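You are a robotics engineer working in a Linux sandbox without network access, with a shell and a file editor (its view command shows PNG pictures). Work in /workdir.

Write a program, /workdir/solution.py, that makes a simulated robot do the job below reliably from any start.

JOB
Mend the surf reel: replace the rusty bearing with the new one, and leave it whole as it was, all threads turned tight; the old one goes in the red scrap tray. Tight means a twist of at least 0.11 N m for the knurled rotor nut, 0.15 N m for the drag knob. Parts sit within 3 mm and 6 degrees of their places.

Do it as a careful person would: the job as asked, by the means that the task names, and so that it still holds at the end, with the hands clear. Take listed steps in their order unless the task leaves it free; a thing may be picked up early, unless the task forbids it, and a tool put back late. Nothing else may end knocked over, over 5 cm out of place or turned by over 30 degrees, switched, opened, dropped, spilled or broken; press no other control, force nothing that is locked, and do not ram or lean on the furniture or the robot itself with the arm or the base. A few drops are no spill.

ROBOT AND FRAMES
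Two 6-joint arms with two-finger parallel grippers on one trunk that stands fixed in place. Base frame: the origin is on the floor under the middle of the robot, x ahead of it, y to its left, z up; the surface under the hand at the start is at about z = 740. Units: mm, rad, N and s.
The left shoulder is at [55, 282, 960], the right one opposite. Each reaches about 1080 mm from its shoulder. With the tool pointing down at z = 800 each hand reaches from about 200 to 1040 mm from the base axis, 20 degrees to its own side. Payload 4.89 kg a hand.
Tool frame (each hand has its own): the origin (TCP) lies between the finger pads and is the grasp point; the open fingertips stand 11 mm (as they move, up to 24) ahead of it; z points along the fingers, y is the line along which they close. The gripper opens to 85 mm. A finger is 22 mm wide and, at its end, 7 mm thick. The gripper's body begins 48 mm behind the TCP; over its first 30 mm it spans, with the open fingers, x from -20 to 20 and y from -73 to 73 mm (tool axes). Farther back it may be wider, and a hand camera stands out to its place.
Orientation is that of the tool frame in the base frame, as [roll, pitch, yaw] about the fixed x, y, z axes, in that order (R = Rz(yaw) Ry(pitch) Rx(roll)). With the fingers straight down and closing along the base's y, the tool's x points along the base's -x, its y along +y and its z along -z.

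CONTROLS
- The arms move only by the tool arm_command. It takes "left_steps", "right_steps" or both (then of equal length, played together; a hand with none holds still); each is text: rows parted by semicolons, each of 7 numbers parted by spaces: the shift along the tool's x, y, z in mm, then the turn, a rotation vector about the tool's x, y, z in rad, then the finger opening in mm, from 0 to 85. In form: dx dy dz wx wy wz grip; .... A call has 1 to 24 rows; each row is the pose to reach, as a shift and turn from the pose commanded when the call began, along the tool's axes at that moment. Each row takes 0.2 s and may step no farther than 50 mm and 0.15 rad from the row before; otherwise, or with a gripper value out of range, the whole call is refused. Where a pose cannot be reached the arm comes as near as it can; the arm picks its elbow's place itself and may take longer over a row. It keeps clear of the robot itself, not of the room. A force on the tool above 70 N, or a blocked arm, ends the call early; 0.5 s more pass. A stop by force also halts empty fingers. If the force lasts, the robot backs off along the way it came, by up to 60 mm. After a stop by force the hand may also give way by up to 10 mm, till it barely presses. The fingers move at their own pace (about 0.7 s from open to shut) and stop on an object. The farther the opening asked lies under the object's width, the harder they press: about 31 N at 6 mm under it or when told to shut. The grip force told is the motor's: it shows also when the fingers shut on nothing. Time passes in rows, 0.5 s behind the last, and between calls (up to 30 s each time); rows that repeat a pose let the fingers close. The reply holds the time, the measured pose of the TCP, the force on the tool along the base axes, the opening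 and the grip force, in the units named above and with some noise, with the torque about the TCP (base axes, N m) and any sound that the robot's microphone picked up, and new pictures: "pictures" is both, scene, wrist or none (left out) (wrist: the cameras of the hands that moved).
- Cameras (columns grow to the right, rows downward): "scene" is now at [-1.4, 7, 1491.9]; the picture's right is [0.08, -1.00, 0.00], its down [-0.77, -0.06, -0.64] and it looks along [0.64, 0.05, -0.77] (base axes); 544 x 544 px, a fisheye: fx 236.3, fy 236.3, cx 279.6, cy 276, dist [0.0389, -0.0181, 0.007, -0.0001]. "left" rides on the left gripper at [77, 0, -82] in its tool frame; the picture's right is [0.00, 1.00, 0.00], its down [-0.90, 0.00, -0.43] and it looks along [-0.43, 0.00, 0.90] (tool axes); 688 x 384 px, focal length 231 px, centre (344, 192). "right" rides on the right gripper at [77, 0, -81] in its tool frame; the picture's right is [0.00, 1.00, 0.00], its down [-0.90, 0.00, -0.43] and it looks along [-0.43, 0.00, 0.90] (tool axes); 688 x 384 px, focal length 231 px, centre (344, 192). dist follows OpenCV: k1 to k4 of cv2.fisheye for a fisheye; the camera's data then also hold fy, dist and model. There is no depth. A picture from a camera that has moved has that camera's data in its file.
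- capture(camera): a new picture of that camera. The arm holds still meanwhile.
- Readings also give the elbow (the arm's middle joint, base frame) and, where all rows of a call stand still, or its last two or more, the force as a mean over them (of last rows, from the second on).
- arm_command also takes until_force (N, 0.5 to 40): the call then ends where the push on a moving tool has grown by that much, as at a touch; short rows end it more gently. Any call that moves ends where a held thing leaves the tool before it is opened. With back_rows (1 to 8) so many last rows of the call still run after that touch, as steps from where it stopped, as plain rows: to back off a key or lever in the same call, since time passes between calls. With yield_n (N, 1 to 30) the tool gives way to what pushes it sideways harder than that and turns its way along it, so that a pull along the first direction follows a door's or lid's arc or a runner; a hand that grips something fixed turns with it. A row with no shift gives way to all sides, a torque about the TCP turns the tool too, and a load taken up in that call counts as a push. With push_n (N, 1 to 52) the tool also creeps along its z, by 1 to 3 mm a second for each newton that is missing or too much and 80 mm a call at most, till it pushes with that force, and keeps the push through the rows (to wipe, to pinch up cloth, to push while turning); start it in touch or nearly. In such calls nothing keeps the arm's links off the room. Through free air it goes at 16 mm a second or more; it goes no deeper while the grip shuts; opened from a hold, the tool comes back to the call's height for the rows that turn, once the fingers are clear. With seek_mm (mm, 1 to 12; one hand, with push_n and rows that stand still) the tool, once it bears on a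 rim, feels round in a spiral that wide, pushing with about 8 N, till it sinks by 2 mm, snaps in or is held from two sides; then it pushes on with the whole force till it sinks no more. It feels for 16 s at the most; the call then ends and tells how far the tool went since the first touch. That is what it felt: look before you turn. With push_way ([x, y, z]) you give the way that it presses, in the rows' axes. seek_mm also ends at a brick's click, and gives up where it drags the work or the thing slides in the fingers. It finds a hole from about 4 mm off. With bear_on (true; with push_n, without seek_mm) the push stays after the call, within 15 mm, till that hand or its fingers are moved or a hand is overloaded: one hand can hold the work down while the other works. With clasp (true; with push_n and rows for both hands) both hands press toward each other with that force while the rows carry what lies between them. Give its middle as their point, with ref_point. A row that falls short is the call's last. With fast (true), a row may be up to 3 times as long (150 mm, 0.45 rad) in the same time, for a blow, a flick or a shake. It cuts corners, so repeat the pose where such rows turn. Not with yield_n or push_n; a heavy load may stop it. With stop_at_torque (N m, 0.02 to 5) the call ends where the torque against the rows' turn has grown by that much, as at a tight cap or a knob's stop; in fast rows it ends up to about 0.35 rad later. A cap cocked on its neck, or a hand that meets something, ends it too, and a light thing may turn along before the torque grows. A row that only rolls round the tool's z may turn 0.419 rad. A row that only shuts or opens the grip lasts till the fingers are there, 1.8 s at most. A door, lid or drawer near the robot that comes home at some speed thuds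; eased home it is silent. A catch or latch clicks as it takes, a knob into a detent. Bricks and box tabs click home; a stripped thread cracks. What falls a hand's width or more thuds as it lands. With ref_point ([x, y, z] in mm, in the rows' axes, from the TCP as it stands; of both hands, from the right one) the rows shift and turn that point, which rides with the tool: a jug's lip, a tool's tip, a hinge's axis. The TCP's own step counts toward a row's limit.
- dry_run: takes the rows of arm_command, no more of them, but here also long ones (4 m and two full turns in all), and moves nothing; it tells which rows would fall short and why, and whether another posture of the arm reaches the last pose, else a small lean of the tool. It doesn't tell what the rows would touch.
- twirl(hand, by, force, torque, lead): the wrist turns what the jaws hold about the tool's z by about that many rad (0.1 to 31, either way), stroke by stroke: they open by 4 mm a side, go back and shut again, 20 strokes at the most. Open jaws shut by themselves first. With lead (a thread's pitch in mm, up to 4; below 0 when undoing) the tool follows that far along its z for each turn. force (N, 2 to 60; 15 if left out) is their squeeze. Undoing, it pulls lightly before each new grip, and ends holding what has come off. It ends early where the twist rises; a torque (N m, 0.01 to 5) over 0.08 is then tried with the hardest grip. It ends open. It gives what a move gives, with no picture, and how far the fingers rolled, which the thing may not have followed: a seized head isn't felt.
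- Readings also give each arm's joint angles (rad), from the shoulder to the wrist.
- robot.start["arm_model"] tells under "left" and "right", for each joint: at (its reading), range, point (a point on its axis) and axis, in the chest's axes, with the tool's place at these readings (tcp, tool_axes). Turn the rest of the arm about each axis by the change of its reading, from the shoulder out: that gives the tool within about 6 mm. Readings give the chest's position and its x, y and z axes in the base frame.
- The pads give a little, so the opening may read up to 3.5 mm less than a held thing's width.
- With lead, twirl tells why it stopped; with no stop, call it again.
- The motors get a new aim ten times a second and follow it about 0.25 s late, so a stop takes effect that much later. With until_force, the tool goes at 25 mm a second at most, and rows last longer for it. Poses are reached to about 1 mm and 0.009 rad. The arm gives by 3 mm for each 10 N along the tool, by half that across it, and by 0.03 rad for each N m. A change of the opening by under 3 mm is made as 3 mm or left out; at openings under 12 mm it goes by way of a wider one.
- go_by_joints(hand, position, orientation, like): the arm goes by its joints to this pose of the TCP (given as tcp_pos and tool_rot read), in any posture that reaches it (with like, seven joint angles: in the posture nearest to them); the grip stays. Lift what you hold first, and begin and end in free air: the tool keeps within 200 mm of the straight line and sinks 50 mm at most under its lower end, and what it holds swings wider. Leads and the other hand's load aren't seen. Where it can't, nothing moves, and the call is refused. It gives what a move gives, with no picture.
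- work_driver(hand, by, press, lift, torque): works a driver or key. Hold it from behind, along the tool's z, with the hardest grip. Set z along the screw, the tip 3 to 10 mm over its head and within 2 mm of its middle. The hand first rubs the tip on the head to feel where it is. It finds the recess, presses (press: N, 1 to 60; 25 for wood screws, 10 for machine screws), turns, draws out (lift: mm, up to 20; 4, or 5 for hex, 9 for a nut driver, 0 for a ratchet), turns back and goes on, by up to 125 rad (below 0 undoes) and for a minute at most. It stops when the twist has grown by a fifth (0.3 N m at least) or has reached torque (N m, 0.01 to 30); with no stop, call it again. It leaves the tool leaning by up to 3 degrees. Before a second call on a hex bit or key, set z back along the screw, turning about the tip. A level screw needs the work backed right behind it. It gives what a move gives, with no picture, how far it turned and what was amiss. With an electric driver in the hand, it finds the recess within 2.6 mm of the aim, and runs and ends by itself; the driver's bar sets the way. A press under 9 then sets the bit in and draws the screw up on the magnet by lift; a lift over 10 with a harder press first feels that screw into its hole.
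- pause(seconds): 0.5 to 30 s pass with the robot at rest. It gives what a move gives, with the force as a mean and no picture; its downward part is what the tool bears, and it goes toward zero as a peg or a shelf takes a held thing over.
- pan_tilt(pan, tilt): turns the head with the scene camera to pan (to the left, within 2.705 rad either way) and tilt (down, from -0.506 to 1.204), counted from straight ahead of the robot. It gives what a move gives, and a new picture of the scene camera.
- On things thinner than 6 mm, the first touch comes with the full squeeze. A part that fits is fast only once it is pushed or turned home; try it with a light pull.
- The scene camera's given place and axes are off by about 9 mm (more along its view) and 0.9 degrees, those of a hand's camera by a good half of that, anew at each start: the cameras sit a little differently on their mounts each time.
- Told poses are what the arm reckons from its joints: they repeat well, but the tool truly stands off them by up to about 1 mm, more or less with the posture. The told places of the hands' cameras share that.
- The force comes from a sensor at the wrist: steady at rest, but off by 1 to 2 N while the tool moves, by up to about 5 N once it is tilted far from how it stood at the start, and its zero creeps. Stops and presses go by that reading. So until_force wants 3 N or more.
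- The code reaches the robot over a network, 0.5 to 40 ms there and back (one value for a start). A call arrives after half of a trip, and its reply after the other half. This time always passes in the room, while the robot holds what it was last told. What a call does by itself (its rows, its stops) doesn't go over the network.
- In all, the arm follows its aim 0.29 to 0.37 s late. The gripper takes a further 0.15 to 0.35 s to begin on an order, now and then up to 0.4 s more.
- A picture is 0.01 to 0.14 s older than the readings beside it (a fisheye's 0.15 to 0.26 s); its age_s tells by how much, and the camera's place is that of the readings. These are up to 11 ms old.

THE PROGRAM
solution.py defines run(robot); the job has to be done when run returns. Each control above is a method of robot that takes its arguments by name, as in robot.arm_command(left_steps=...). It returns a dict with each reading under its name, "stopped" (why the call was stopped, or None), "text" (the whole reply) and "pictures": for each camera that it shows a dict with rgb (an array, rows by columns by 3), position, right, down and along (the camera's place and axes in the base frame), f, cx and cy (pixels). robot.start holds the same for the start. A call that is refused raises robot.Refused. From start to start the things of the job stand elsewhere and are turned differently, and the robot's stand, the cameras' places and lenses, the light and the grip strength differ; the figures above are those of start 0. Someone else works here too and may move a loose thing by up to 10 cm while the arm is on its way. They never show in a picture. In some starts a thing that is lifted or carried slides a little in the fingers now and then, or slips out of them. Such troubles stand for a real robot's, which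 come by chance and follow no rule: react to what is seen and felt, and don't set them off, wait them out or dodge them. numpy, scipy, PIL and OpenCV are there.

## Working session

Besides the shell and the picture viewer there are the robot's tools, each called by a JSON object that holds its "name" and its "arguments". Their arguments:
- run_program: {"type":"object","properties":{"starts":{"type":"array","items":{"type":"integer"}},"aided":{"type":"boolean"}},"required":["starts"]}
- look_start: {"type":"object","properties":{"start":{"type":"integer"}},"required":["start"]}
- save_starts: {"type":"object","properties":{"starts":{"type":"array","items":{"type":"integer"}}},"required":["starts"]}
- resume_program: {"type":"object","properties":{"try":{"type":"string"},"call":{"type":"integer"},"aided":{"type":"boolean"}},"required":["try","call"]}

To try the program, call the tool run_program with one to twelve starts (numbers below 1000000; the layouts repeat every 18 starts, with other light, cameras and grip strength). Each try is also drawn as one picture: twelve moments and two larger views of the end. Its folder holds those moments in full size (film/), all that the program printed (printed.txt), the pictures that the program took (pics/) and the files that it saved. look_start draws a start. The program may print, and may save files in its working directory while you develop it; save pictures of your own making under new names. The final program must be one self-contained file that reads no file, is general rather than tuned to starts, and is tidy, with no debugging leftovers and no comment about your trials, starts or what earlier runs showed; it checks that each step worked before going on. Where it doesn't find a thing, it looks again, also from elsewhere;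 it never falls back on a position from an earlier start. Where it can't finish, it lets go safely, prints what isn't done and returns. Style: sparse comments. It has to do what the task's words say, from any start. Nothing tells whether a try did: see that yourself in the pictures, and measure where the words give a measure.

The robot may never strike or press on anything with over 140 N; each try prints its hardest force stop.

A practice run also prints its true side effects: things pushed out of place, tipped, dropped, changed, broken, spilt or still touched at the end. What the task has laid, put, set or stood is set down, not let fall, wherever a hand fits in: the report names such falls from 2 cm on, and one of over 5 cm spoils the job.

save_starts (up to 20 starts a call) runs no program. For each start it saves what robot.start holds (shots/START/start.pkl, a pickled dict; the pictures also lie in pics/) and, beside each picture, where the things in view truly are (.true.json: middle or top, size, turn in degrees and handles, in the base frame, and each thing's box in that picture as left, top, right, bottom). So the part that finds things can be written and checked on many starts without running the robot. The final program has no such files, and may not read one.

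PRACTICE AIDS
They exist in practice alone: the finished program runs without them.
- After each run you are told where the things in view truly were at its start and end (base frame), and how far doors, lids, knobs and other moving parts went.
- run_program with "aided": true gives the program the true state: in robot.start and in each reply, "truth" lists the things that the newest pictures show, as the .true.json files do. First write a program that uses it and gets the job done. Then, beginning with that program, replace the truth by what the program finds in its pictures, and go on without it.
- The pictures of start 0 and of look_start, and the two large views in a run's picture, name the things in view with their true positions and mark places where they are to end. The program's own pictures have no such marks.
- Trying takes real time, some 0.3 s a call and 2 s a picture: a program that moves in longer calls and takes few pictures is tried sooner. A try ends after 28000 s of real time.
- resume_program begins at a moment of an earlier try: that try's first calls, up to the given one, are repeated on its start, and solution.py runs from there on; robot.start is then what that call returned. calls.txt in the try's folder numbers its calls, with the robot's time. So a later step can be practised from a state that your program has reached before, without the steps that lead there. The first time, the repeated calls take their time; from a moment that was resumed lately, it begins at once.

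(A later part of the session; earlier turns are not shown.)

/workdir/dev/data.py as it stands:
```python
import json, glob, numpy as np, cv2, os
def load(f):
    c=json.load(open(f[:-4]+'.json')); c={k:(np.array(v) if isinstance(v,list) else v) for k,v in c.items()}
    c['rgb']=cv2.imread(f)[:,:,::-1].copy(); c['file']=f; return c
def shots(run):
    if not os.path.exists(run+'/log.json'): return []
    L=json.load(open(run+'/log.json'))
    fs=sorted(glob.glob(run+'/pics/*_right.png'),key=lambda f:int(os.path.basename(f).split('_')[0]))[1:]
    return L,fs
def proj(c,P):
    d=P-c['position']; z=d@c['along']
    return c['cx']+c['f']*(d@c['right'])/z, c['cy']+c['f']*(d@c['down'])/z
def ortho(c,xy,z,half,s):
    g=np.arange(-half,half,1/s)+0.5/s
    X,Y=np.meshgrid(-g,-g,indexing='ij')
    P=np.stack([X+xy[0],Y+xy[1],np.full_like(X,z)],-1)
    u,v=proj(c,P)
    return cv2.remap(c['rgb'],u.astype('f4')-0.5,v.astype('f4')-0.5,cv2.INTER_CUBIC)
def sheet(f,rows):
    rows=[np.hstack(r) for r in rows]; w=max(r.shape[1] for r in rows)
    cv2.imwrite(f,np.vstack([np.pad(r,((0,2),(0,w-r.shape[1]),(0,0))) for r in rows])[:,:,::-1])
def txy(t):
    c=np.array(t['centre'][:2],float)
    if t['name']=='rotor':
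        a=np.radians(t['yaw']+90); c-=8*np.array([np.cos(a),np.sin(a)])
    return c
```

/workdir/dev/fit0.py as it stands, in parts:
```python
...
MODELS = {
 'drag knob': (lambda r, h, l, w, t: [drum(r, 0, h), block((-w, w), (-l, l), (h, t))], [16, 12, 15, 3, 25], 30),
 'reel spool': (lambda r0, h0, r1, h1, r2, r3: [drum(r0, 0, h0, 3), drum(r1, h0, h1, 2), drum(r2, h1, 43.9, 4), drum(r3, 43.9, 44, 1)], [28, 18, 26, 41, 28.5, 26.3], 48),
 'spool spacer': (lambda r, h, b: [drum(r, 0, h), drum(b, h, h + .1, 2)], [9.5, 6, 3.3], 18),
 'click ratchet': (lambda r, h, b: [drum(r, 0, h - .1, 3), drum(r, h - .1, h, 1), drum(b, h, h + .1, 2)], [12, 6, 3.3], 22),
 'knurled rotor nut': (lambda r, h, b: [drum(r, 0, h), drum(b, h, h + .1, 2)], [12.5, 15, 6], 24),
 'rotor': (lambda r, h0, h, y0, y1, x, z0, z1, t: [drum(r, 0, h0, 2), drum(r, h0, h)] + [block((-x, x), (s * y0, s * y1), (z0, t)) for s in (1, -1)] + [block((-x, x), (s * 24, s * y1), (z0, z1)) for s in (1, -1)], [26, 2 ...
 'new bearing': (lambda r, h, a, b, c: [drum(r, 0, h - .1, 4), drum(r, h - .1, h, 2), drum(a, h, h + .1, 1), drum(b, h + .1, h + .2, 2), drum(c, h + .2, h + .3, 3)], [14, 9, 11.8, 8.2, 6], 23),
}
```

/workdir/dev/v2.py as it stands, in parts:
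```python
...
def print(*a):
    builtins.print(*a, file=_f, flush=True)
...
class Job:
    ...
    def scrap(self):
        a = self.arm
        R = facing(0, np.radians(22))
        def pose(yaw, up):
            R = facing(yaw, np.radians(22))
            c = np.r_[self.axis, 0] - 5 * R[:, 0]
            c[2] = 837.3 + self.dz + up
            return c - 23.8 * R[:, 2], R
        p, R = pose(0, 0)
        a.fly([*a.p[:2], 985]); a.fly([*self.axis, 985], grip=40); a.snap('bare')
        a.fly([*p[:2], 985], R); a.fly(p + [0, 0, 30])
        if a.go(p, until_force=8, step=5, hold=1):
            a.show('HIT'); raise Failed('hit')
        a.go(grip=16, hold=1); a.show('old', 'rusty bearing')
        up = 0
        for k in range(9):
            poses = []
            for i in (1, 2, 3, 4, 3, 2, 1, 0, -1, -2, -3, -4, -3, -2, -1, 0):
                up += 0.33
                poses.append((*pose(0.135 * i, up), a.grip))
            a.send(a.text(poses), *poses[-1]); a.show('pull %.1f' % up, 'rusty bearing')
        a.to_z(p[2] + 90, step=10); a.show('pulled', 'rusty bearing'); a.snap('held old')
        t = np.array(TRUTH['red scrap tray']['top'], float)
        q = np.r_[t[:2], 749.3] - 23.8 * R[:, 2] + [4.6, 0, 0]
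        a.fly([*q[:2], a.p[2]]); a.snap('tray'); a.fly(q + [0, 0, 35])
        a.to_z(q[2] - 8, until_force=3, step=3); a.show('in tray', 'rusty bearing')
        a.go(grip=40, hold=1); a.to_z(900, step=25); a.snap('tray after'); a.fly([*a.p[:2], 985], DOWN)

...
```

View /tmp/m1.png

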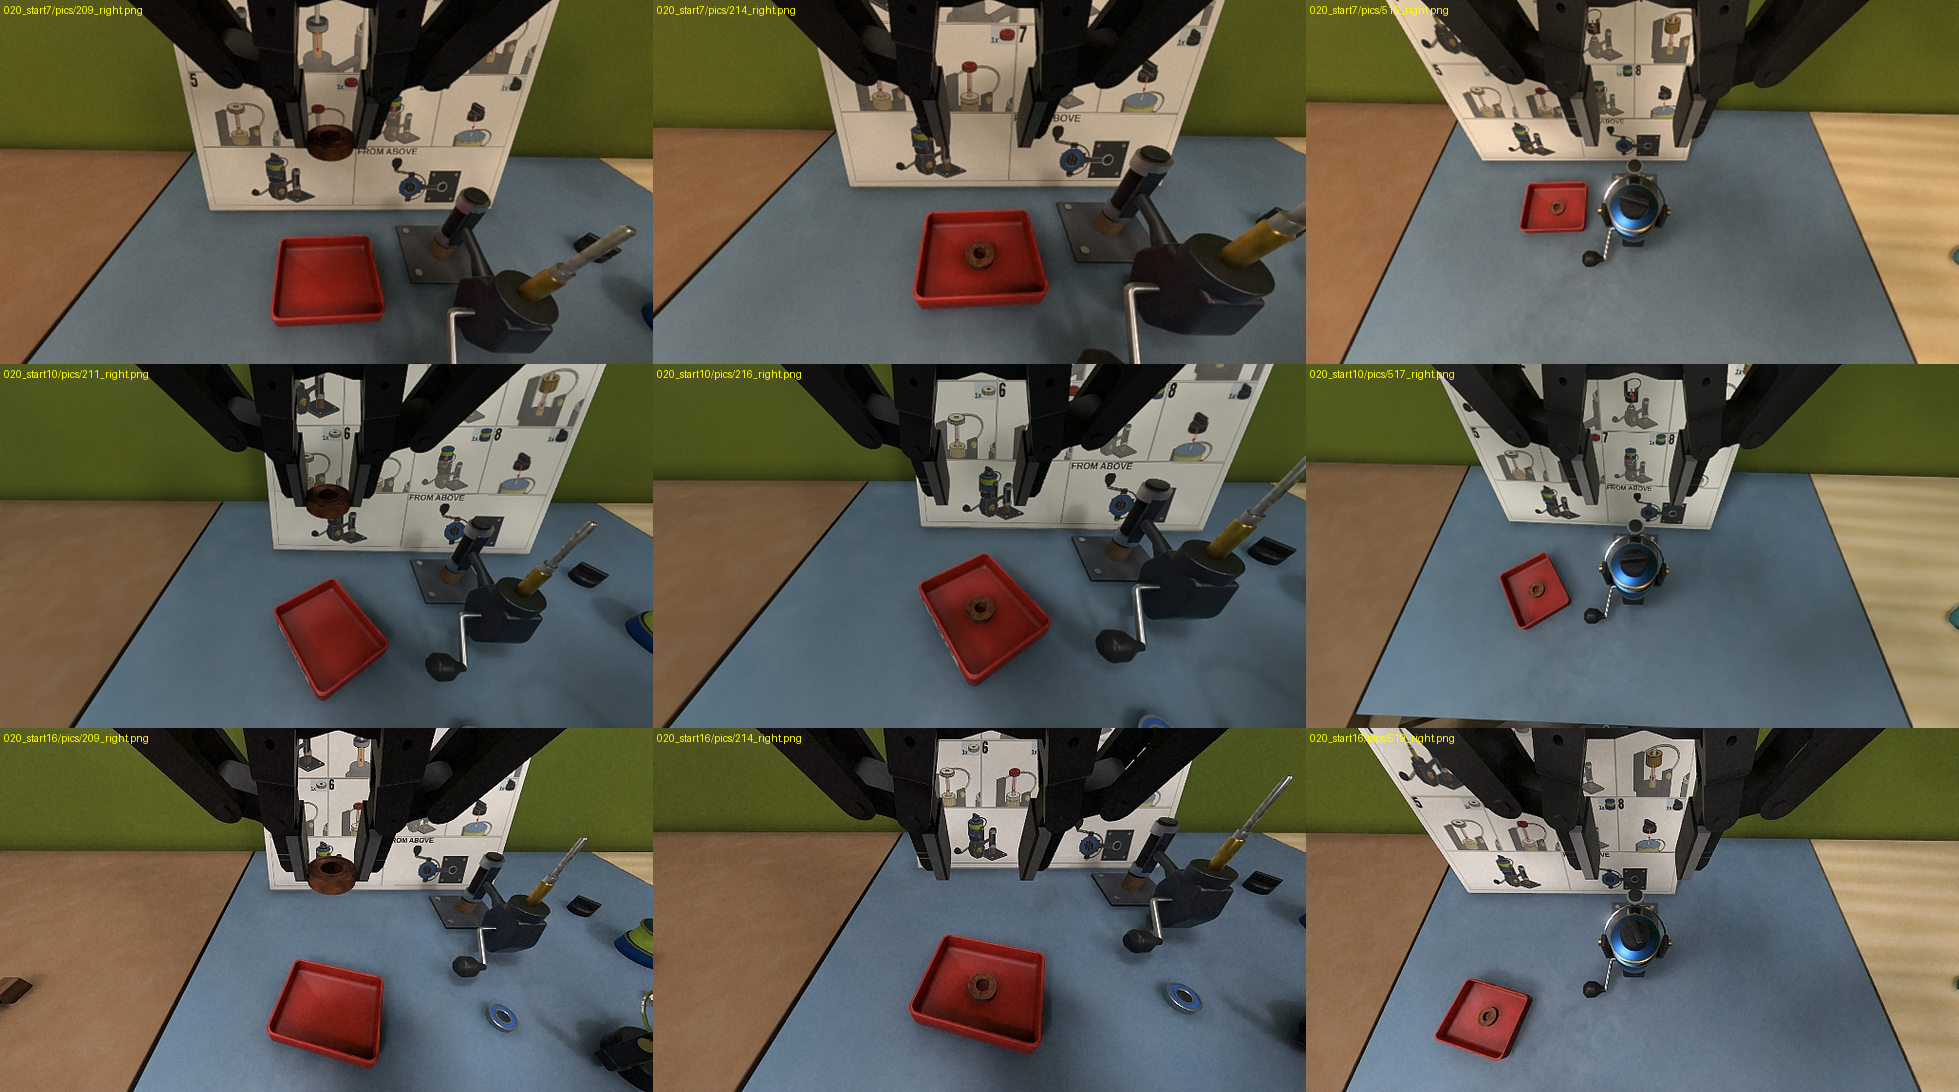

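```bash
cd /workdir; cat > dev/main.py <<'E'
"""Mends the surf reel: strips the shaft, swaps the bearing and builds the reel up again.

Places are in mm from the point of the table under the shaft, once that has been found.
A hand pose is [x, y, z, yaw, lean]; a thing's pose is (rotation matrix, middle of its foot).
"""
from dataclasses import dataclass
from functools import cached_property
from itertools import product

import cv2
import numpy as np
from scipy.optimize import least_squares
from scipy.spatial import ConvexHull
from scipy.spatial.transform import Rotation as Rot

TABLE = 740.0
SHAFT, COLLAR, PINION = 170.0, 130.0, 122.0  # heights of their tops
RIM_RADIUS, RIM_HEIGHT = 26.3, 161.0  # inner edge of the spool's gold rim
THREAD = 6.0  # length of both threads, which rise 1 mm a turn
TRAY_FLOOR = 4.0
OVERVIEW = 390.0
OPEN = 85.0
STROKE = 2.85  # wrist angle at either end of a screwing stroke
LEANS = -0.95, 0.55  # beyond these the hand's body or camera meets the table
SLANT = 0.38
CAMERA = np.array([77.0, 0.0, -81.0])


class Trouble(Exception):
    pass


# ---------------------------------------------------------------- shapes

def facing(yaw=0.0, lean=0.0):
    return Rot.from_euler('yz', [-lean, yaw]).as_matrix() @ np.diag([-1.0, 1.0, -1.0])


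def turned(yaw=0.0, tilt=0.0, spin=0.0):
    return Rot.from_euler('ZYZ', [yaw, tilt, spin]).as_matrix()


def heading(v):
    return np.arctan2(v[1], v[0])


def wrap(angle):
    return (angle + np.pi) % (2 * np.pi) - np.pi


def circle(n):
    a = np.arange(n) * 2 * np.pi / n
    return np.c_[np.cos(a), np.sin(a)]


def grid(centre, half, step=1.0):
    xs, ys = (np.arange(-h, h + 0.01, step) for h in half)
    return np.stack(np.meshgrid(xs, ys, indexing='ij'), -1) + centre


def line(a, b, step, turn=0.13):
    a, d = np.array(a, float), np.subtract(b, a)
    n = int(np.ceil(max(np.linalg.norm(d[:3]) / step, np.linalg.norm(d[3:]) / turn, 1)))
    return [a + d * k / n for k in range(1, n + 1)]


def at_height(pose, z):
    return np.r_[pose[:2], z, pose[3:]]


@dataclass(eq=False)
class Solid:
    """A convex piece. Pieces with the same tag look alike; tag 1 bears the thing's own colour."""
    corners: np.ndarray
    tag: int = 1

    @cached_property
    def skin(self):
        low, high = self.corners.min(0), self.corners.max(0)
        step = max(4.0, (high - low).max() / 45)
        ticks = [np.linspace(a, b, int((b - a) / step) + 2) for a, b in zip(low, high)]
        points = np.stack(np.meshgrid(*ticks), -1).reshape(-1, 3)
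        planes = ConvexHull(self.corners).equations
        out = (points @ planes[:, :3].T + planes[:, 3]).max(1)
        return np.r_[self.corners, points[(out < 0.01) & (out > -0.9 * step)]]


def drum(radius, z0, z1, tag=1, x=0.0):
    return Solid(np.array([[*p, z] for z in (z0, z1) for p in circle(24) * radius + [x, 0]]), tag)


def block(xs, ys, zs, tag=1):
    return Solid(np.array(list(product(xs, ys, zs)), float), tag)


def wire(points, half, tag=1):
    cube = block(*[(-half, half)] * 3).corners
    return [Solid(np.r_[cube + a, cube + b], tag) for a, b in zip(points, points[1:])]


def faces(height, *rings):
    """Concentric discs, as (radius, tag), on both faces of a round part."""
    return [drum(radius, z, z + 0.01, tag) for k, (radius, tag) in enumerate(rings, 1)
            for z in (-0.02 * k, height + 0.02 * k)]


def tip(opening):
    """How far the fingertips stand ahead of the TCP."""
    return np.sqrt(57.5 ** 2 - (opening / 2 - 5.7) ** 2) - 33


def hand_boxes(opening):
    """Lower and upper corners in the tool frame: fingers, their links, body, camera and wrist."""
    inner, outer, links = opening / 2, opening / 2 + 13.5, min(73, opening / 2 + 44)
    return np.array([[[-11, inner, -25], [11, outer, tip(opening)]],
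                     [[-11, -outer, -25], [11, -inner, tip(opening)]],
                     [[-20, -links, -88], [20, links, -22]],
                     [[-37.5, -37.5, -203], [37.5, 37.5, -80]],
                     [[-55, -20, -120], [100, 21, -75]],
                     [[-140, -140, -330], [140, 140, -203]]])


def box_corners(box):
    return block(*box.T).corners


# ---------------------------------------------------------------- the things

ANY = np.inf
# Ranges of (lightness, warmth, greenness) against the table top.
BLACK = [((-ANY, 0.08, -0.12), (-0.4, 0.6, 0.12))]
RED = [((-ANY, 0.6, -ANY), (ANY, ANY, -0.2))]
CREAM = [((0.2, 0.15, -0.12), (ANY, 0.7, 0.15))]
BRASS = [((-ANY, 0.55, 0.08), (ANY, ANY, ANY))]
RUST = [((-ANY, 0.4, -0.2), (0.1, ANY, 0.1))]
BLUE_OR_LIME = [((-ANY, -ANY, -ANY), (ANY, -0.3, ANY)), ((-ANY, 0.4, 0.25), (ANY, ANY, ANY))]
BLUE_OR_GLARE = [((-0.8, -ANY, -ANY), (ANY, -0.13, 0.1)), ((0.25, -ANY, -0.12), (ANY, 0.45, 0.1))]
ON_SIDE = (np.pi / 2, 0.0),


@dataclass(eq=False)
class Thing:
    name: str
    solids: list
    shades: list
    height: float
    marked: bool = False  # its yaw shows
    falls: tuple = ()  # (tilt, spin) of the ways it can lie when not upright

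    @cached_property
    def corners(self):
        return np.concatenate([solid.corners for solid in self.solids])

    @cached_property
    def radius(self):
        return np.linalg.norm(self.corners[:, :2], axis=1).max()

    def middle(self, pose):
        return pose[1] + pose[0][:, 2] * self.height / 2

    def resting(self, q, floor):
        """The pose with the middle over q[:2] and the attitude q[2:] that just touches the floor."""
        turn = turned(*q[2:])
        return turn, np.r_[q[:2] - turn[:2, 2] * self.height / 2, floor - (self.corners @ turn[2]).min()]


@dataclass(eq=False)
class Part(Thing):
    seat: float = 0.0  # height of its foot on the reel
    width: float = 0.0  # between the fingers
    bite: float = 0.0  # height of the fingertips over its foot in a grip
    feeler: float = 12.0  # opening at which the fingertips land on its top
    torque: float = 0.0
    twin: bool = False  # the same either way up

    @property
    def hold(self):
        return self.bite + tip(self.width)

    @property
    def spread(self):
        return min(OPEN, self.width + (8 if self.seat == NUT.seat else 12))

    @property
    def shut(self):
        return self.width - 11


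def rotor_solids():
    bail = [[42 * np.sin(a), 35 * np.cos(a), 56 + 17 * np.sin(a)] for a in np.linspace(0.2, np.pi - 0.2, 9)]
    solids = [drum(26, 0, 21, 2), drum(26, 21, 24), *wire(np.array(bail), 1, 3)]
    for side in (1, -1):
        solids += [block((-7, 7), (34 * side, 39 * side), (6, 62)), block((-7, 7), (24 * side, 39 * side), (6, 17))]
    return solids


def tray_solids():
    solids = [block((-55, 55), (-45, 45), (0, TRAY_FLOOR))]
    for s in (1, -1):
        solids += [block((52 * s, 55 * s), (-45, 45), (0, 24)), block((-55, 55), (42 * s, 45 * s), (0, 24))]
    return solids


KNOB = Part('drag knob', [drum(16, 0, 11), block((-3, 3), (-14.5, 14.5), (11, 25))], BLACK, 25, True,
            ((1.9, 0.0), (1.9, np.pi / 2), (2.5, 0.0), (np.pi, 0.0)),
            seat=161, width=32, bite=2.4, feeler=0, torque=0.22)
SPOOL = Part('spool', [drum(28.5, 0, 21), drum(26, 21, 41, 2), drum(28.5, 41, 43.9, 3), drum(26.3, 43.9, 44)],
             BLUE_OR_LIME, 44, False, (*ON_SIDE, (np.pi, 0.0)), seat=117, width=56, bite=36.5)
SPACER = Part('spacer', [drum(9.5, 0, 6), *faces(6, (2.6, 2))], RED, 6, False, ON_SIDE,
              seat=136, width=19, bite=1.2, twin=True)
RATCHET = Part('click ratchet', [drum(12.3, 0, 6, 3), *faces(6, (12.3, 1), (2.6, 2))], CREAM, 6, False, ON_SIDE,
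               seat=130, width=25, bite=1.2, twin=True)
NUT = Part('rotor nut', [drum(12.4, 0, 15), *faces(15, (5.2, 2))], BRASS, 15, False, ON_SIDE,
           seat=114, width=25, bite=7.9, feeler=15, torque=0.18, twin=True)
ROTOR = Part('rotor', rotor_solids(), BLACK, 24, True, ((1.35, 0.0), (1.85, np.pi), (1.5, 1.3), (1.5, -1.3), (2.8, 0.0)),
             seat=89, width=78, bite=42, feeler=15)
OLD = Part('rusty bearing', [drum(14, 0, 9), *faces(9, (5.8, 2))], RUST, 9, False, ON_SIDE,
           seat=92, width=28, bite=2.1, feeler=15, twin=True)
NEW = Part('new bearing', [drum(14, 0, 9, 4), *faces(9, (14, 2), (11.5, 1), (8.2, 2), (5.8, 3))], BLUE_OR_GLARE, 9,
           False, ON_SIDE, seat=92, width=28, bite=2.1, feeler=15, twin=True)
TRAY = Thing('scrap tray', tray_solids(), RED, 24, True)
STACK = [KNOB, SPOOL, SPACER, RATCHET, NUT, ROTOR]

# Gearbox, pinion, shaft, crank and stand.
REEL_BODY = [block((-29, 29), (-22, 20), (20, 85)), drum(22, 85, 91), drum(6, 91, COLLAR), drum(3, COLLAR, SHAFT),
             *wire(np.array([[0, 15, 58], [0, 30, 58], [-42, 33, 32], [-42, 45, 32]]), 4),
             block((-55, -29), (42, 79), (19, 45)), block((25, 84), (-7, 7), (55, 90)),
             drum(14, 0, 112, x=84), block((45, 125), (-40, 40), (0, 5))]


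# ---------------------------------------------------------------- pictures

class View:
    def __init__(self, shot, origin, mount, hand=()):
        self.told = np.array(shot['position']) - origin, np.array([shot['right'], shot['down'], shot['along']]).T
        self.f, self.centre = shot['f'], np.array([shot['cx'], shot['cy']]) - 0.5
        self.hand = hand
        r, g, b = np.log(np.asarray(shot['rgb'], 'f4') + 8).transpose(2, 0, 1)
        self.tint = np.dstack([(r + g + b) / 3, r - b, g - (r + b) / 2])
        self.adjust(mount)

    def adjust(self, mount):
        place, axes = self.told
        self.place, self.axes = place + axes @ mount[:3], axes @ Rot.from_rotvec(mount[3:]).as_matrix()

    def project(self, points):
        d = (points - self.place) @ self.axes
        return self.centre + self.f * d[..., :2] / np.maximum(d[..., 2:], 5)

    def on_plane(self, pixels, z):
        ray = (pixels - self.centre) / self.f @ self.axes[:, :2].T + self.axes[:, 2]
        return self.place[:2] + ray[..., :2] * (z - self.place[2]) / np.minimum(ray[..., 2:], -0.01)

    def sample(self, xy, z):
        pixels = self.project(np.dstack([xy, np.full(xy.shape[:2], z)])).astype('f4')
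        return cv2.remap(self.tint, pixels, None, cv2.INTER_LINEAR, borderValue=(0, 1, 1))


def fill(canvas, pixels, value):
    cv2.fillConvexPoly(canvas, cv2.convexHull((pixels * 16).round().astype('i4')), value, shift=4)


def largest_blob(mask):
    _, labels, stats, _ = cv2.connectedComponentsWithStats(mask.astype('u1'))
    return labels == 1 + np.argmax(np.r_[stats[1:, cv2.CC_STAT_AREA], 0])


def spool_centre(view, centre, half):
    """The best place for a blue ring of the spool's size round a dark knob, and how well it fits."""
    xy = grid(centre, np.add(half, 32))
    blue = np.clip(-(view.sample(xy, RIM_HEIGHT)[..., 1] + 0.35) / 0.4, 0, 1)
    r = np.linalg.norm(grid([0, 0], [32, 32]), axis=2)
    zones = ((r > 21) & (r < 26), 1), ((r > 28) & (r < 31), -1), (r < 8, -0.5)
    score = cv2.filter2D(blue, -1, sum(zone * weight / zone.sum() for zone, weight in zones))[32:-32, 32:-32]
    best = np.unravel_index(score.argmax(), score.shape)
    return xy[32:-32, 32:-32][best], score[best]


def rim_pixels(view, centre):
    radii, ways = RIM_RADIUS + np.arange(-3, 3, 0.1), circle(72)
    warmth = view.sample(centre + ways[:, None] * radii[:, None], RIM_HEIGHT)[..., 1]
    rise = np.gradient(cv2.GaussianBlur(warmth, (19, 1), 3), 0.1, axis=1)
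    edge = rise.argmax(1)
    good = (rise.max(1) > 0.2) & (edge > 2) & (edge < len(radii) - 3) & (warmth[:, :10].mean(1) < -0.4)
    return view.project(np.c_[centre + ways * radii[edge, None], np.full(len(ways), RIM_HEIGHT)])[good]


def calibrate(views, axis):
    """The shaft's place and the camera's true seat on the hand, from the spool's rim in all the views."""
    def misses(q):
        out = [q[2:5] / 2.5, q[5:] / 0.0045]
        for view, rim in zip(views, rims):
            view.adjust(q[2:])
            off = np.linalg.norm(view.on_plane(rim, RIM_HEIGHT) - q[:2], axis=1) - RIM_RADIUS
            out.append(off * 280 / (view.place[2] - RIM_HEIGHT))
        return np.concatenate(out)

    q = np.r_[axis, np.zeros(6)]
    centres = [spool_centre(view, axis, [18, 18])[0] for view in views]
    for _ in range(2):
        rims = [rim_pixels(view, centre) for view, centre in zip(views, centres)]
        fit = least_squares(misses, q, loss='soft_l1', x_scale=[1] * 5 + [0.003] * 3)
        q, centres = fit.x, [fit.x[:2]] * len(views)
    if sum(len(rim) > 25 for rim in rims) < 5 or np.median(np.abs(fit.fun)) > 1:
        raise Trouble('the spool did not show clearly')
    return q[:2], q[2:]


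def climb(score, q, steps, rounds):
    q, best = np.array(q, float), score(np.array(q, float))
    moves = np.diag(steps)[np.nonzero(steps)]
    for _ in range(rounds):
        for _ in range(12):
            before = best
            for move in (*moves, *-moves):
                if (value := score(q + move)) > best:
                    q, best = q + move, value
            if best == before:
                break
        moves = moves / 2
    return best, q


class Patch:
    """The part of a picture round one spot, to lay the outline of a thing on."""

    def __init__(self, view, thing, middle, hidden, stain):
        self.view, self.thing = view, thing
        reach = np.linalg.norm(thing.corners - [0, 0, thing.height / 2], axis=1).max() * 0.9 + 12
        pixels = view.project(np.c_[circle(12) * reach, np.zeros(12)] + middle)
        self.corner, size = pixels.min(0), np.ptp(pixels, axis=0)
        self.zoom = 130 / size.max()
        columns, rows = (np.arange(int(n * self.zoom)) for n in size)
        at = (np.stack(np.meshgrid(columns, rows), -1) / self.zoom + self.corner).astype('f4')
        self.seen = cv2.remap((~hidden).astype('u1'), at, None, cv2.INTER_NEAREST) > 0
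        self.stain = cv2.remap(stain.astype('f4'), at, None, cv2.INTER_LINEAR)
        tint = cv2.remap(view.tint, at, None, cv2.INTER_LINEAR)[self.seen] * [0.6, 1.0, 1.4]
        self.tint = (tint - tint.mean(0)).T.copy()

    def paint(self, pose):
        canvas = np.zeros(self.seen.shape, 'u1')
        pieces = [(solid.corners @ pose[0].T + pose[1], solid.tag) for solid in self.thing.solids]
        for corners, tag in sorted(pieces, key=lambda piece: -np.linalg.norm(piece[0].mean(0) - self.view.place)):
            fill(canvas, (self.view.project(corners) - self.corner) * self.zoom, tag)
        return canvas

    def explained(self, pose):
        """The share of the patch's variance that goes once each tag has a colour of its own."""
        tags = self.paint(pose)[self.seen]
        count = np.bincount(tags) + 1e-6
        return sum((np.bincount(tags, t) ** 2 / count).sum() for t in self.tint) / (self.tint ** 2).sum()

    def fit(self, xy, floor):
        """The thing's best pose here, how well it matches, and the share of it that is in sight."""
        def score(q):
            return self.explained(self.thing.resting(q, floor)) * (0.94 if q[3] else 1)

        def steps(q):
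            loose = bool(q[3]) and self.thing.marked
            return np.array([3, 3, 0.2 * (bool(q[3]) or self.thing.marked), 0.15 * loose, 0.2 * loose])

        starts = [np.r_[xy, yaw, lie] for lie in ((0, 0), *self.thing.falls)
                  for yaw in np.arange(12 if lie[0] or self.thing.marked else 1) * np.pi / 6]
        rough = sorted((climb(score, q, steps(q) * [1, 1, 0, 0, 0], 1) for q in starts), key=lambda r: -r[0])
        upright = next(r for r in rough if not r[1][3])
        best, q = max((climb(score, q, steps(q), 5) for _, q in (upright, *rough[:4])), key=lambda r: r[0])
        pose = self.thing.resting(q, floor)
        canvas = self.paint(pose)
        inside, outside = (self.stain[self.seen & where].sum() / max(1, (self.seen & where).sum())
                           for where in (canvas > 0, canvas == 0))
        return pose, best * (inside - outside), (self.seen & (canvas > 0)).sum() / max(1, (canvas > 0).sum())


# ---------------------------------------------------------------- what stands where

class Bench:
    def __init__(self):
        self.poses, self.fixed = {}, []
        self.plain = self.bounds = None

    def chart(self, views):
        """Finds the table's colour and edges and the leaflet that leans behind the reel."""
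        xy = grid([50, 0], [450, 650], 4)
        tints = [view.sample(xy, 0) for view in views]
        self.plain = np.median(tints[0][(np.linalg.norm(xy, axis=2) < 170) & (xy[..., 0] < 60)], axis=0)
        plain = np.any([self.is_plain(tint) for tint in tints], axis=0).astype('u1')
        top = xy[largest_blob(cv2.morphologyEx(plain, cv2.MORPH_OPEN, np.ones((9, 9), 'u1')))]
        self.bounds = low, high = np.percentile(top, [0.3, 99.7], axis=0)
        self.fixed = [*REEL_BODY, block((high[0], high[0] + 10), (low[1], high[1]), (0, 400))]
        paper = np.any([(tint - self.plain > [0.3, 0.2, -0.1]).all(2) for tint in tints], axis=0)
        paper = xy[largest_blob(paper & self.on_table(xy, 20) & (xy[..., 0] > 60))]
        if len(paper) > 300:
            front = paper[:, 0].min() - 3
            foot = paper[paper[:, 0] < front + 45, 1]
            sides = foot.min() - 5, foot.max() + 5
            self.fixed.append(Solid(np.array([[front + x, y, z] for y in sides
                                              for x, z in ((0, 0), (165, 0), (120, 290), (165, 290))])))
        for part in (*STACK, OLD):
            self.put_on_shaft(part, part.seat)

    def is_plain(self, tint):
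        return (np.abs(tint - self.plain) < [0.7, 0.14, 0.07]).all(-1)

    def on_table(self, xy, margin=0.0):
        return ((xy > self.bounds[0] + margin) & (xy < self.bounds[1] - margin)).all(-1)

    def put_on_shaft(self, part, foot):
        self.poses[part] = self.poses[part][0] if self.on_shaft(part) else turned(), np.array([0.0, 0.0, foot])

    def on_shaft(self, part):
        return part in self.poses and not self.poses[part][1][:2].any()

    def in_tray(self, xy):
        if TRAY not in self.poses:
            return False
        turn, place = self.poses[TRAY]
        return (np.abs((xy - place[:2]) @ turn[:2, :2]) < [52, 42]).all(-1)

    def floor(self, xy):
        return TRAY_FLOOR if self.in_tray(xy) else 0.0

    def skins(self, *without):
        return [solid.skin for solid in self.fixed] + [
            solid.skin @ turn.T + place for thing, (turn, place) in self.poses.items() if thing not in without
            for solid in thing.solids]

    def cloud(self, *without):
        points = np.concatenate([np.zeros((0, 3)), *self.skins(*without)])
        return points[points[:, 2] > TRAY_FLOOR + 0.5]

    def hidden(self, view, thing):
        """The pixels that show something other than the table or that thing."""
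        rows, columns = view.tint.shape[:2]
        xy = view.on_plane(np.stack(np.meshgrid(np.arange(columns), np.arange(rows)), -1), 0)
        mask = (~self.on_table(xy)).astype('u1')
        tray = [self.poses[TRAY]] if TRAY in self.poses and thing is not TRAY else []
        walls = [solid.skin @ turn.T + place for turn, place in tray for solid in TRAY.solids[thing is not SPACER:]]
        for points in (*self.skins(thing, TRAY), *walls, *view.hand):
            points = points[(points - view.place) @ view.axes[:, 2] > 10]
            if len(points):
                fill(mask, view.project(points), 1)
        return cv2.dilate(mask, np.ones((5, 5), 'u1')) > 0

    def stain(self, view, thing, hidden):
        """The pixels that have the thing's colours, judged against the table round them."""
        tint = cv2.GaussianBlur(view.tint, (0, 0), 0.6)
        plain = (self.is_plain(tint) & ~hidden).astype('f4')
        weight = cv2.GaussianBlur(plain, (0, 0), 16)[..., None] + 1e-3
        tint -= self.plain + cv2.GaussianBlur((tint - self.plain) * plain[..., None], (0, 0), 16) / weight
        return np.any([((tint > low) & (tint < high)).all(2) for low, high in thing.shades], axis=0) & ~hidden

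    def spot(self, view, thing):
        """The thing's pose in this picture and the share of it in sight, or None."""
        hidden = self.hidden(view, thing)
        stain = self.stain(view, thing, hidden)
        closed = cv2.morphologyEx(stain.astype('u1'), cv2.MORPH_CLOSE, np.ones((5, 5), 'u1'))
        _, _, stats, centres = cv2.connectedComponentsWithStats(closed)
        blobs = []
        for pixel, area in zip(centres[1:], stats[1:, cv2.CC_STAT_AREA]):
            middle = np.r_[view.on_plane(pixel, thing.height / 2), thing.height / 2]
            outline = cv2.convexHull(view.project(thing.corners + [*middle[:2], 0]).astype('f4'))
            size = area / cv2.contourArea(outline)
            if 0.08 < size < 3 and area > 8:
                blobs.append((abs(np.log(size / 0.8)), middle))
        fits = [Patch(view, thing, middle, hidden, stain).fit(middle[:2], 0 if thing is TRAY else self.floor(middle[:2]))
                for _, middle in sorted(blobs, key=lambda blob: blob[0])[:4]]
        fits = [fit for fit in fits if fit[1] > 0.1 and fit[2] > 0.4]
        return max(fits, key=lambda fit: fit[1] * fit[2])[::2] if fits else None
E
cat > dev/t_spot.py <<'E'
import sys; sys.path.insert(0,'dev')
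from data import *
import main as M
from main import *
import pickle,time
np.set_printoptions(suppress=True,precision=2,linewidth=200)
NAMES={'drag knob':KNOB,'reel spool':SPOOL,'spool spacer':SPACER,'click ratchet':RATCHET,'knurled rotor nut':NUT,'rotor':ROTOR,'rusty bearing':OLD,'new bearing':NEW,'scrap tray':TRAY}
D=pickle.load(open('dev/cal.pkl','rb'))
def setup(r):
    L,fs=shots(r); ax,m,t=D[r]; o=np.r_[ax,740]
    b=Bench(); b.chart([View(load(f),o,m) for f in fs[:3]])
    def view(i):
        l=L[i]; R=np.array(l[2]); p=np.array(l[1])-o
        return View(load(fs[i]),o,m,[box_corners(x)@R.T+p for x in hand_boxes(min(l[3],85))[:3]])
    def truth(i):
        b.poses={}
        for n,T in L[i][4].items():
            if n in NAMES:
                th=NAMES[n]; yaw=np.radians(T['yaw']+(0 if th is TRAY else 90))
                b.poses[th]=turned(yaw),np.r_[txy(T)-t,T['foot_top_z'][0]-740]
    return L,fs,b,view,truth
if __name__=='__main__':
    rows=[]
    for r in sorted(D):
        if r[5:8]=='020' and r!='runs/020_start20': continue
        L,fs,b,view,truth=setup(r)
        lf=L[0][4].get('leaflet'); t=D[r][2]
        print(r,b.bounds.ravel(),b.fixed[-1].corners.min(0)[:2],b.fixed[-1].corners.max(0)[1], lf and (lf['centre'][0]-t[0]-72,lf['centre'][1]-t[1]-210,lf['centre'][1]-t[1]+210,lf['yaw']))
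    for r,idx in (('runs/016_start0',[0,1,2,5,7,10,16,18,22,26,30,36]),):
        L,fs,b,view,truth=setup(r); row=[]
        for i in idx:
            truth(i); v=view(i); h=b.hidden(v,NEW); im=load(fs[i])['rgb']; im=(255*(im/255)**.6).astype('u1')
            e=cv2.morphologyEx(h.astype('u1'),cv2.MORPH_GRADIENT,np.ones((2,2)))>0; im[e]=(255,0,255)
            row.append(cv2.resize(im[::-1,::-1],None,fx=.95,fy=.95))
        rows+=[row[k:k+3] for k in range(0,12,3)]
    sheet('/tmp/m1.png',rows)
E
python3 dev/t_spot.py
```

```text
runs/016_start0 [-188. -402.  300.  406.] [ 125. -107.] 387.0 (np.float64(136.0), np.float64(-86.0), np.float64(334.0), -87.0)
runs/016_start1 [-188. -402.  300.  406.] [ 129. -111.] 387.0 (np.float64(138.0), np.float64(-86.0), np.float64(334.0), -87.0)
runs/016_start10 [-188. -402.  300.  406.] [ 141. -199.] 311.0 (np.float64(144.0), np.float64(-154.0), np.float64(266.0), -91.0)
runs/016_start12 [-188. -402.  300.  406.] [ 121. -119.] 375.0 (np.float64(139.0), np.float64(-103.0), np.float64(317.0), -85.0)
runs/016_start13 [-188. -402.  300.  406.] [ 145. -147.] 367.0 (np.float64(147.0), np.float64(-109.0), np.float64(311.0), -91.0)
runs/016_start15 [-188. -402.  300.  406.] [ 153. -191.] 323.0 (np.float64(155.0), np.float64(-149.0), np.float64(271.0), -90.0)
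runs/016_start17 [-188. -402.  300.  406.] [145. -63.] 387.0 (np.float64(148.0), np.float64(-34.0), np.float64(386.0), -91.0)
runs/016_start2 [-188. -402.  300.  406.] [ 129. -115.] 387.0 (np.float64(142.0), np.float64(-95.0), np.float64(325.0), -86.0)
runs/016_start5 [-188. -402.  300.  406.] [ 153. -155.] 351.0 (np.float64(156.0), np.float64(-119.0), np.float64(301.0), -91.0)
runs/016_start6 [-188. -402.  300.  406.] [153.  85.] 351.0 (np.float64(155.0), np.float64(-123.0), np.float64(297.0), -89.0)
runs/016_start7 [-188. -402.  296.  406.] [ 149. -139.] 375.0 (np.float64(154.0), np.float64(-105.0), np.float64(315.0), -89.0)
runs/016_start8 [-188. -402.  300.  406.] [ 145. -159.] 351.0 (np.float64(150.0), np.float64(-119.0), np.float64(301.0), -92.0)
runs/019_start1 [-188. -402.  300.  406.] [ 129. -111.] 387.0 (np.float64(138.0), np.float64(-86.0), np.float64(334.0), -87.0)
runs/019_start10 [-188. -402.  296.  406.] [ 141. -195.] 311.0 (np.float64(144.0), np.float64(-154.0), np.float64(266.0), -91.0)
runs/019_start11 [-188. -402.  296.  406.] [ 149. -139.] 363.0 (np.float64(155.0), np.float64(-102.0), np.float64(318.0), -92.0)
runs/019_start12 [-188. -402.  300.  406.] [ 121. -119.] 375.0 (np.float64(139.0), np.float64(-103.0), np.float64(317.0), -85.0)
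runs/019_start15 [-188. -402.  300.  406.] [ 153. -191.] 323.0 (np.float64(155.0), np.float64(-149.0), np.float64(271.0), -90.0)
runs/019_start16 [-188. -402.  296.  406.] [ 145. -115.] 387.0 (np.float64(145.0), np.float64(-80.0), np.float64(340.0), -90.0)
runs/019_start3 [-188. -402.  296.  406.] [ 153. -143.] 375.0 (np.float64(152.0), np.float64(-105.0), np.float64(315.0), -90.0)
runs/019_start5 [-188. -402.  296.  406.] [ 153. -155.] 351.0 (np.float64(156.0), np.float64(-119.0), np.float64(301.0), -91.0)
runs/019_start6 [-188. -402.  300.  406.] [153.  85.] 351.0 (np.float64(155.0), np.float64(-123.0), np.float64(297.0), -89.0)
runs/019_start7 [-188. -402.  300.  406.] [ 149. -139.] 371.0 (np.float64(154.0), np.float64(-105.0), np.float64(315.0), -89.0)
runs/020_start20 [-188. -402.  300.  406.] [ 129. -115.] 387.0 (np.float64(142.0), np.float64(-95.0), np.float64(325.0), -86.0)
```

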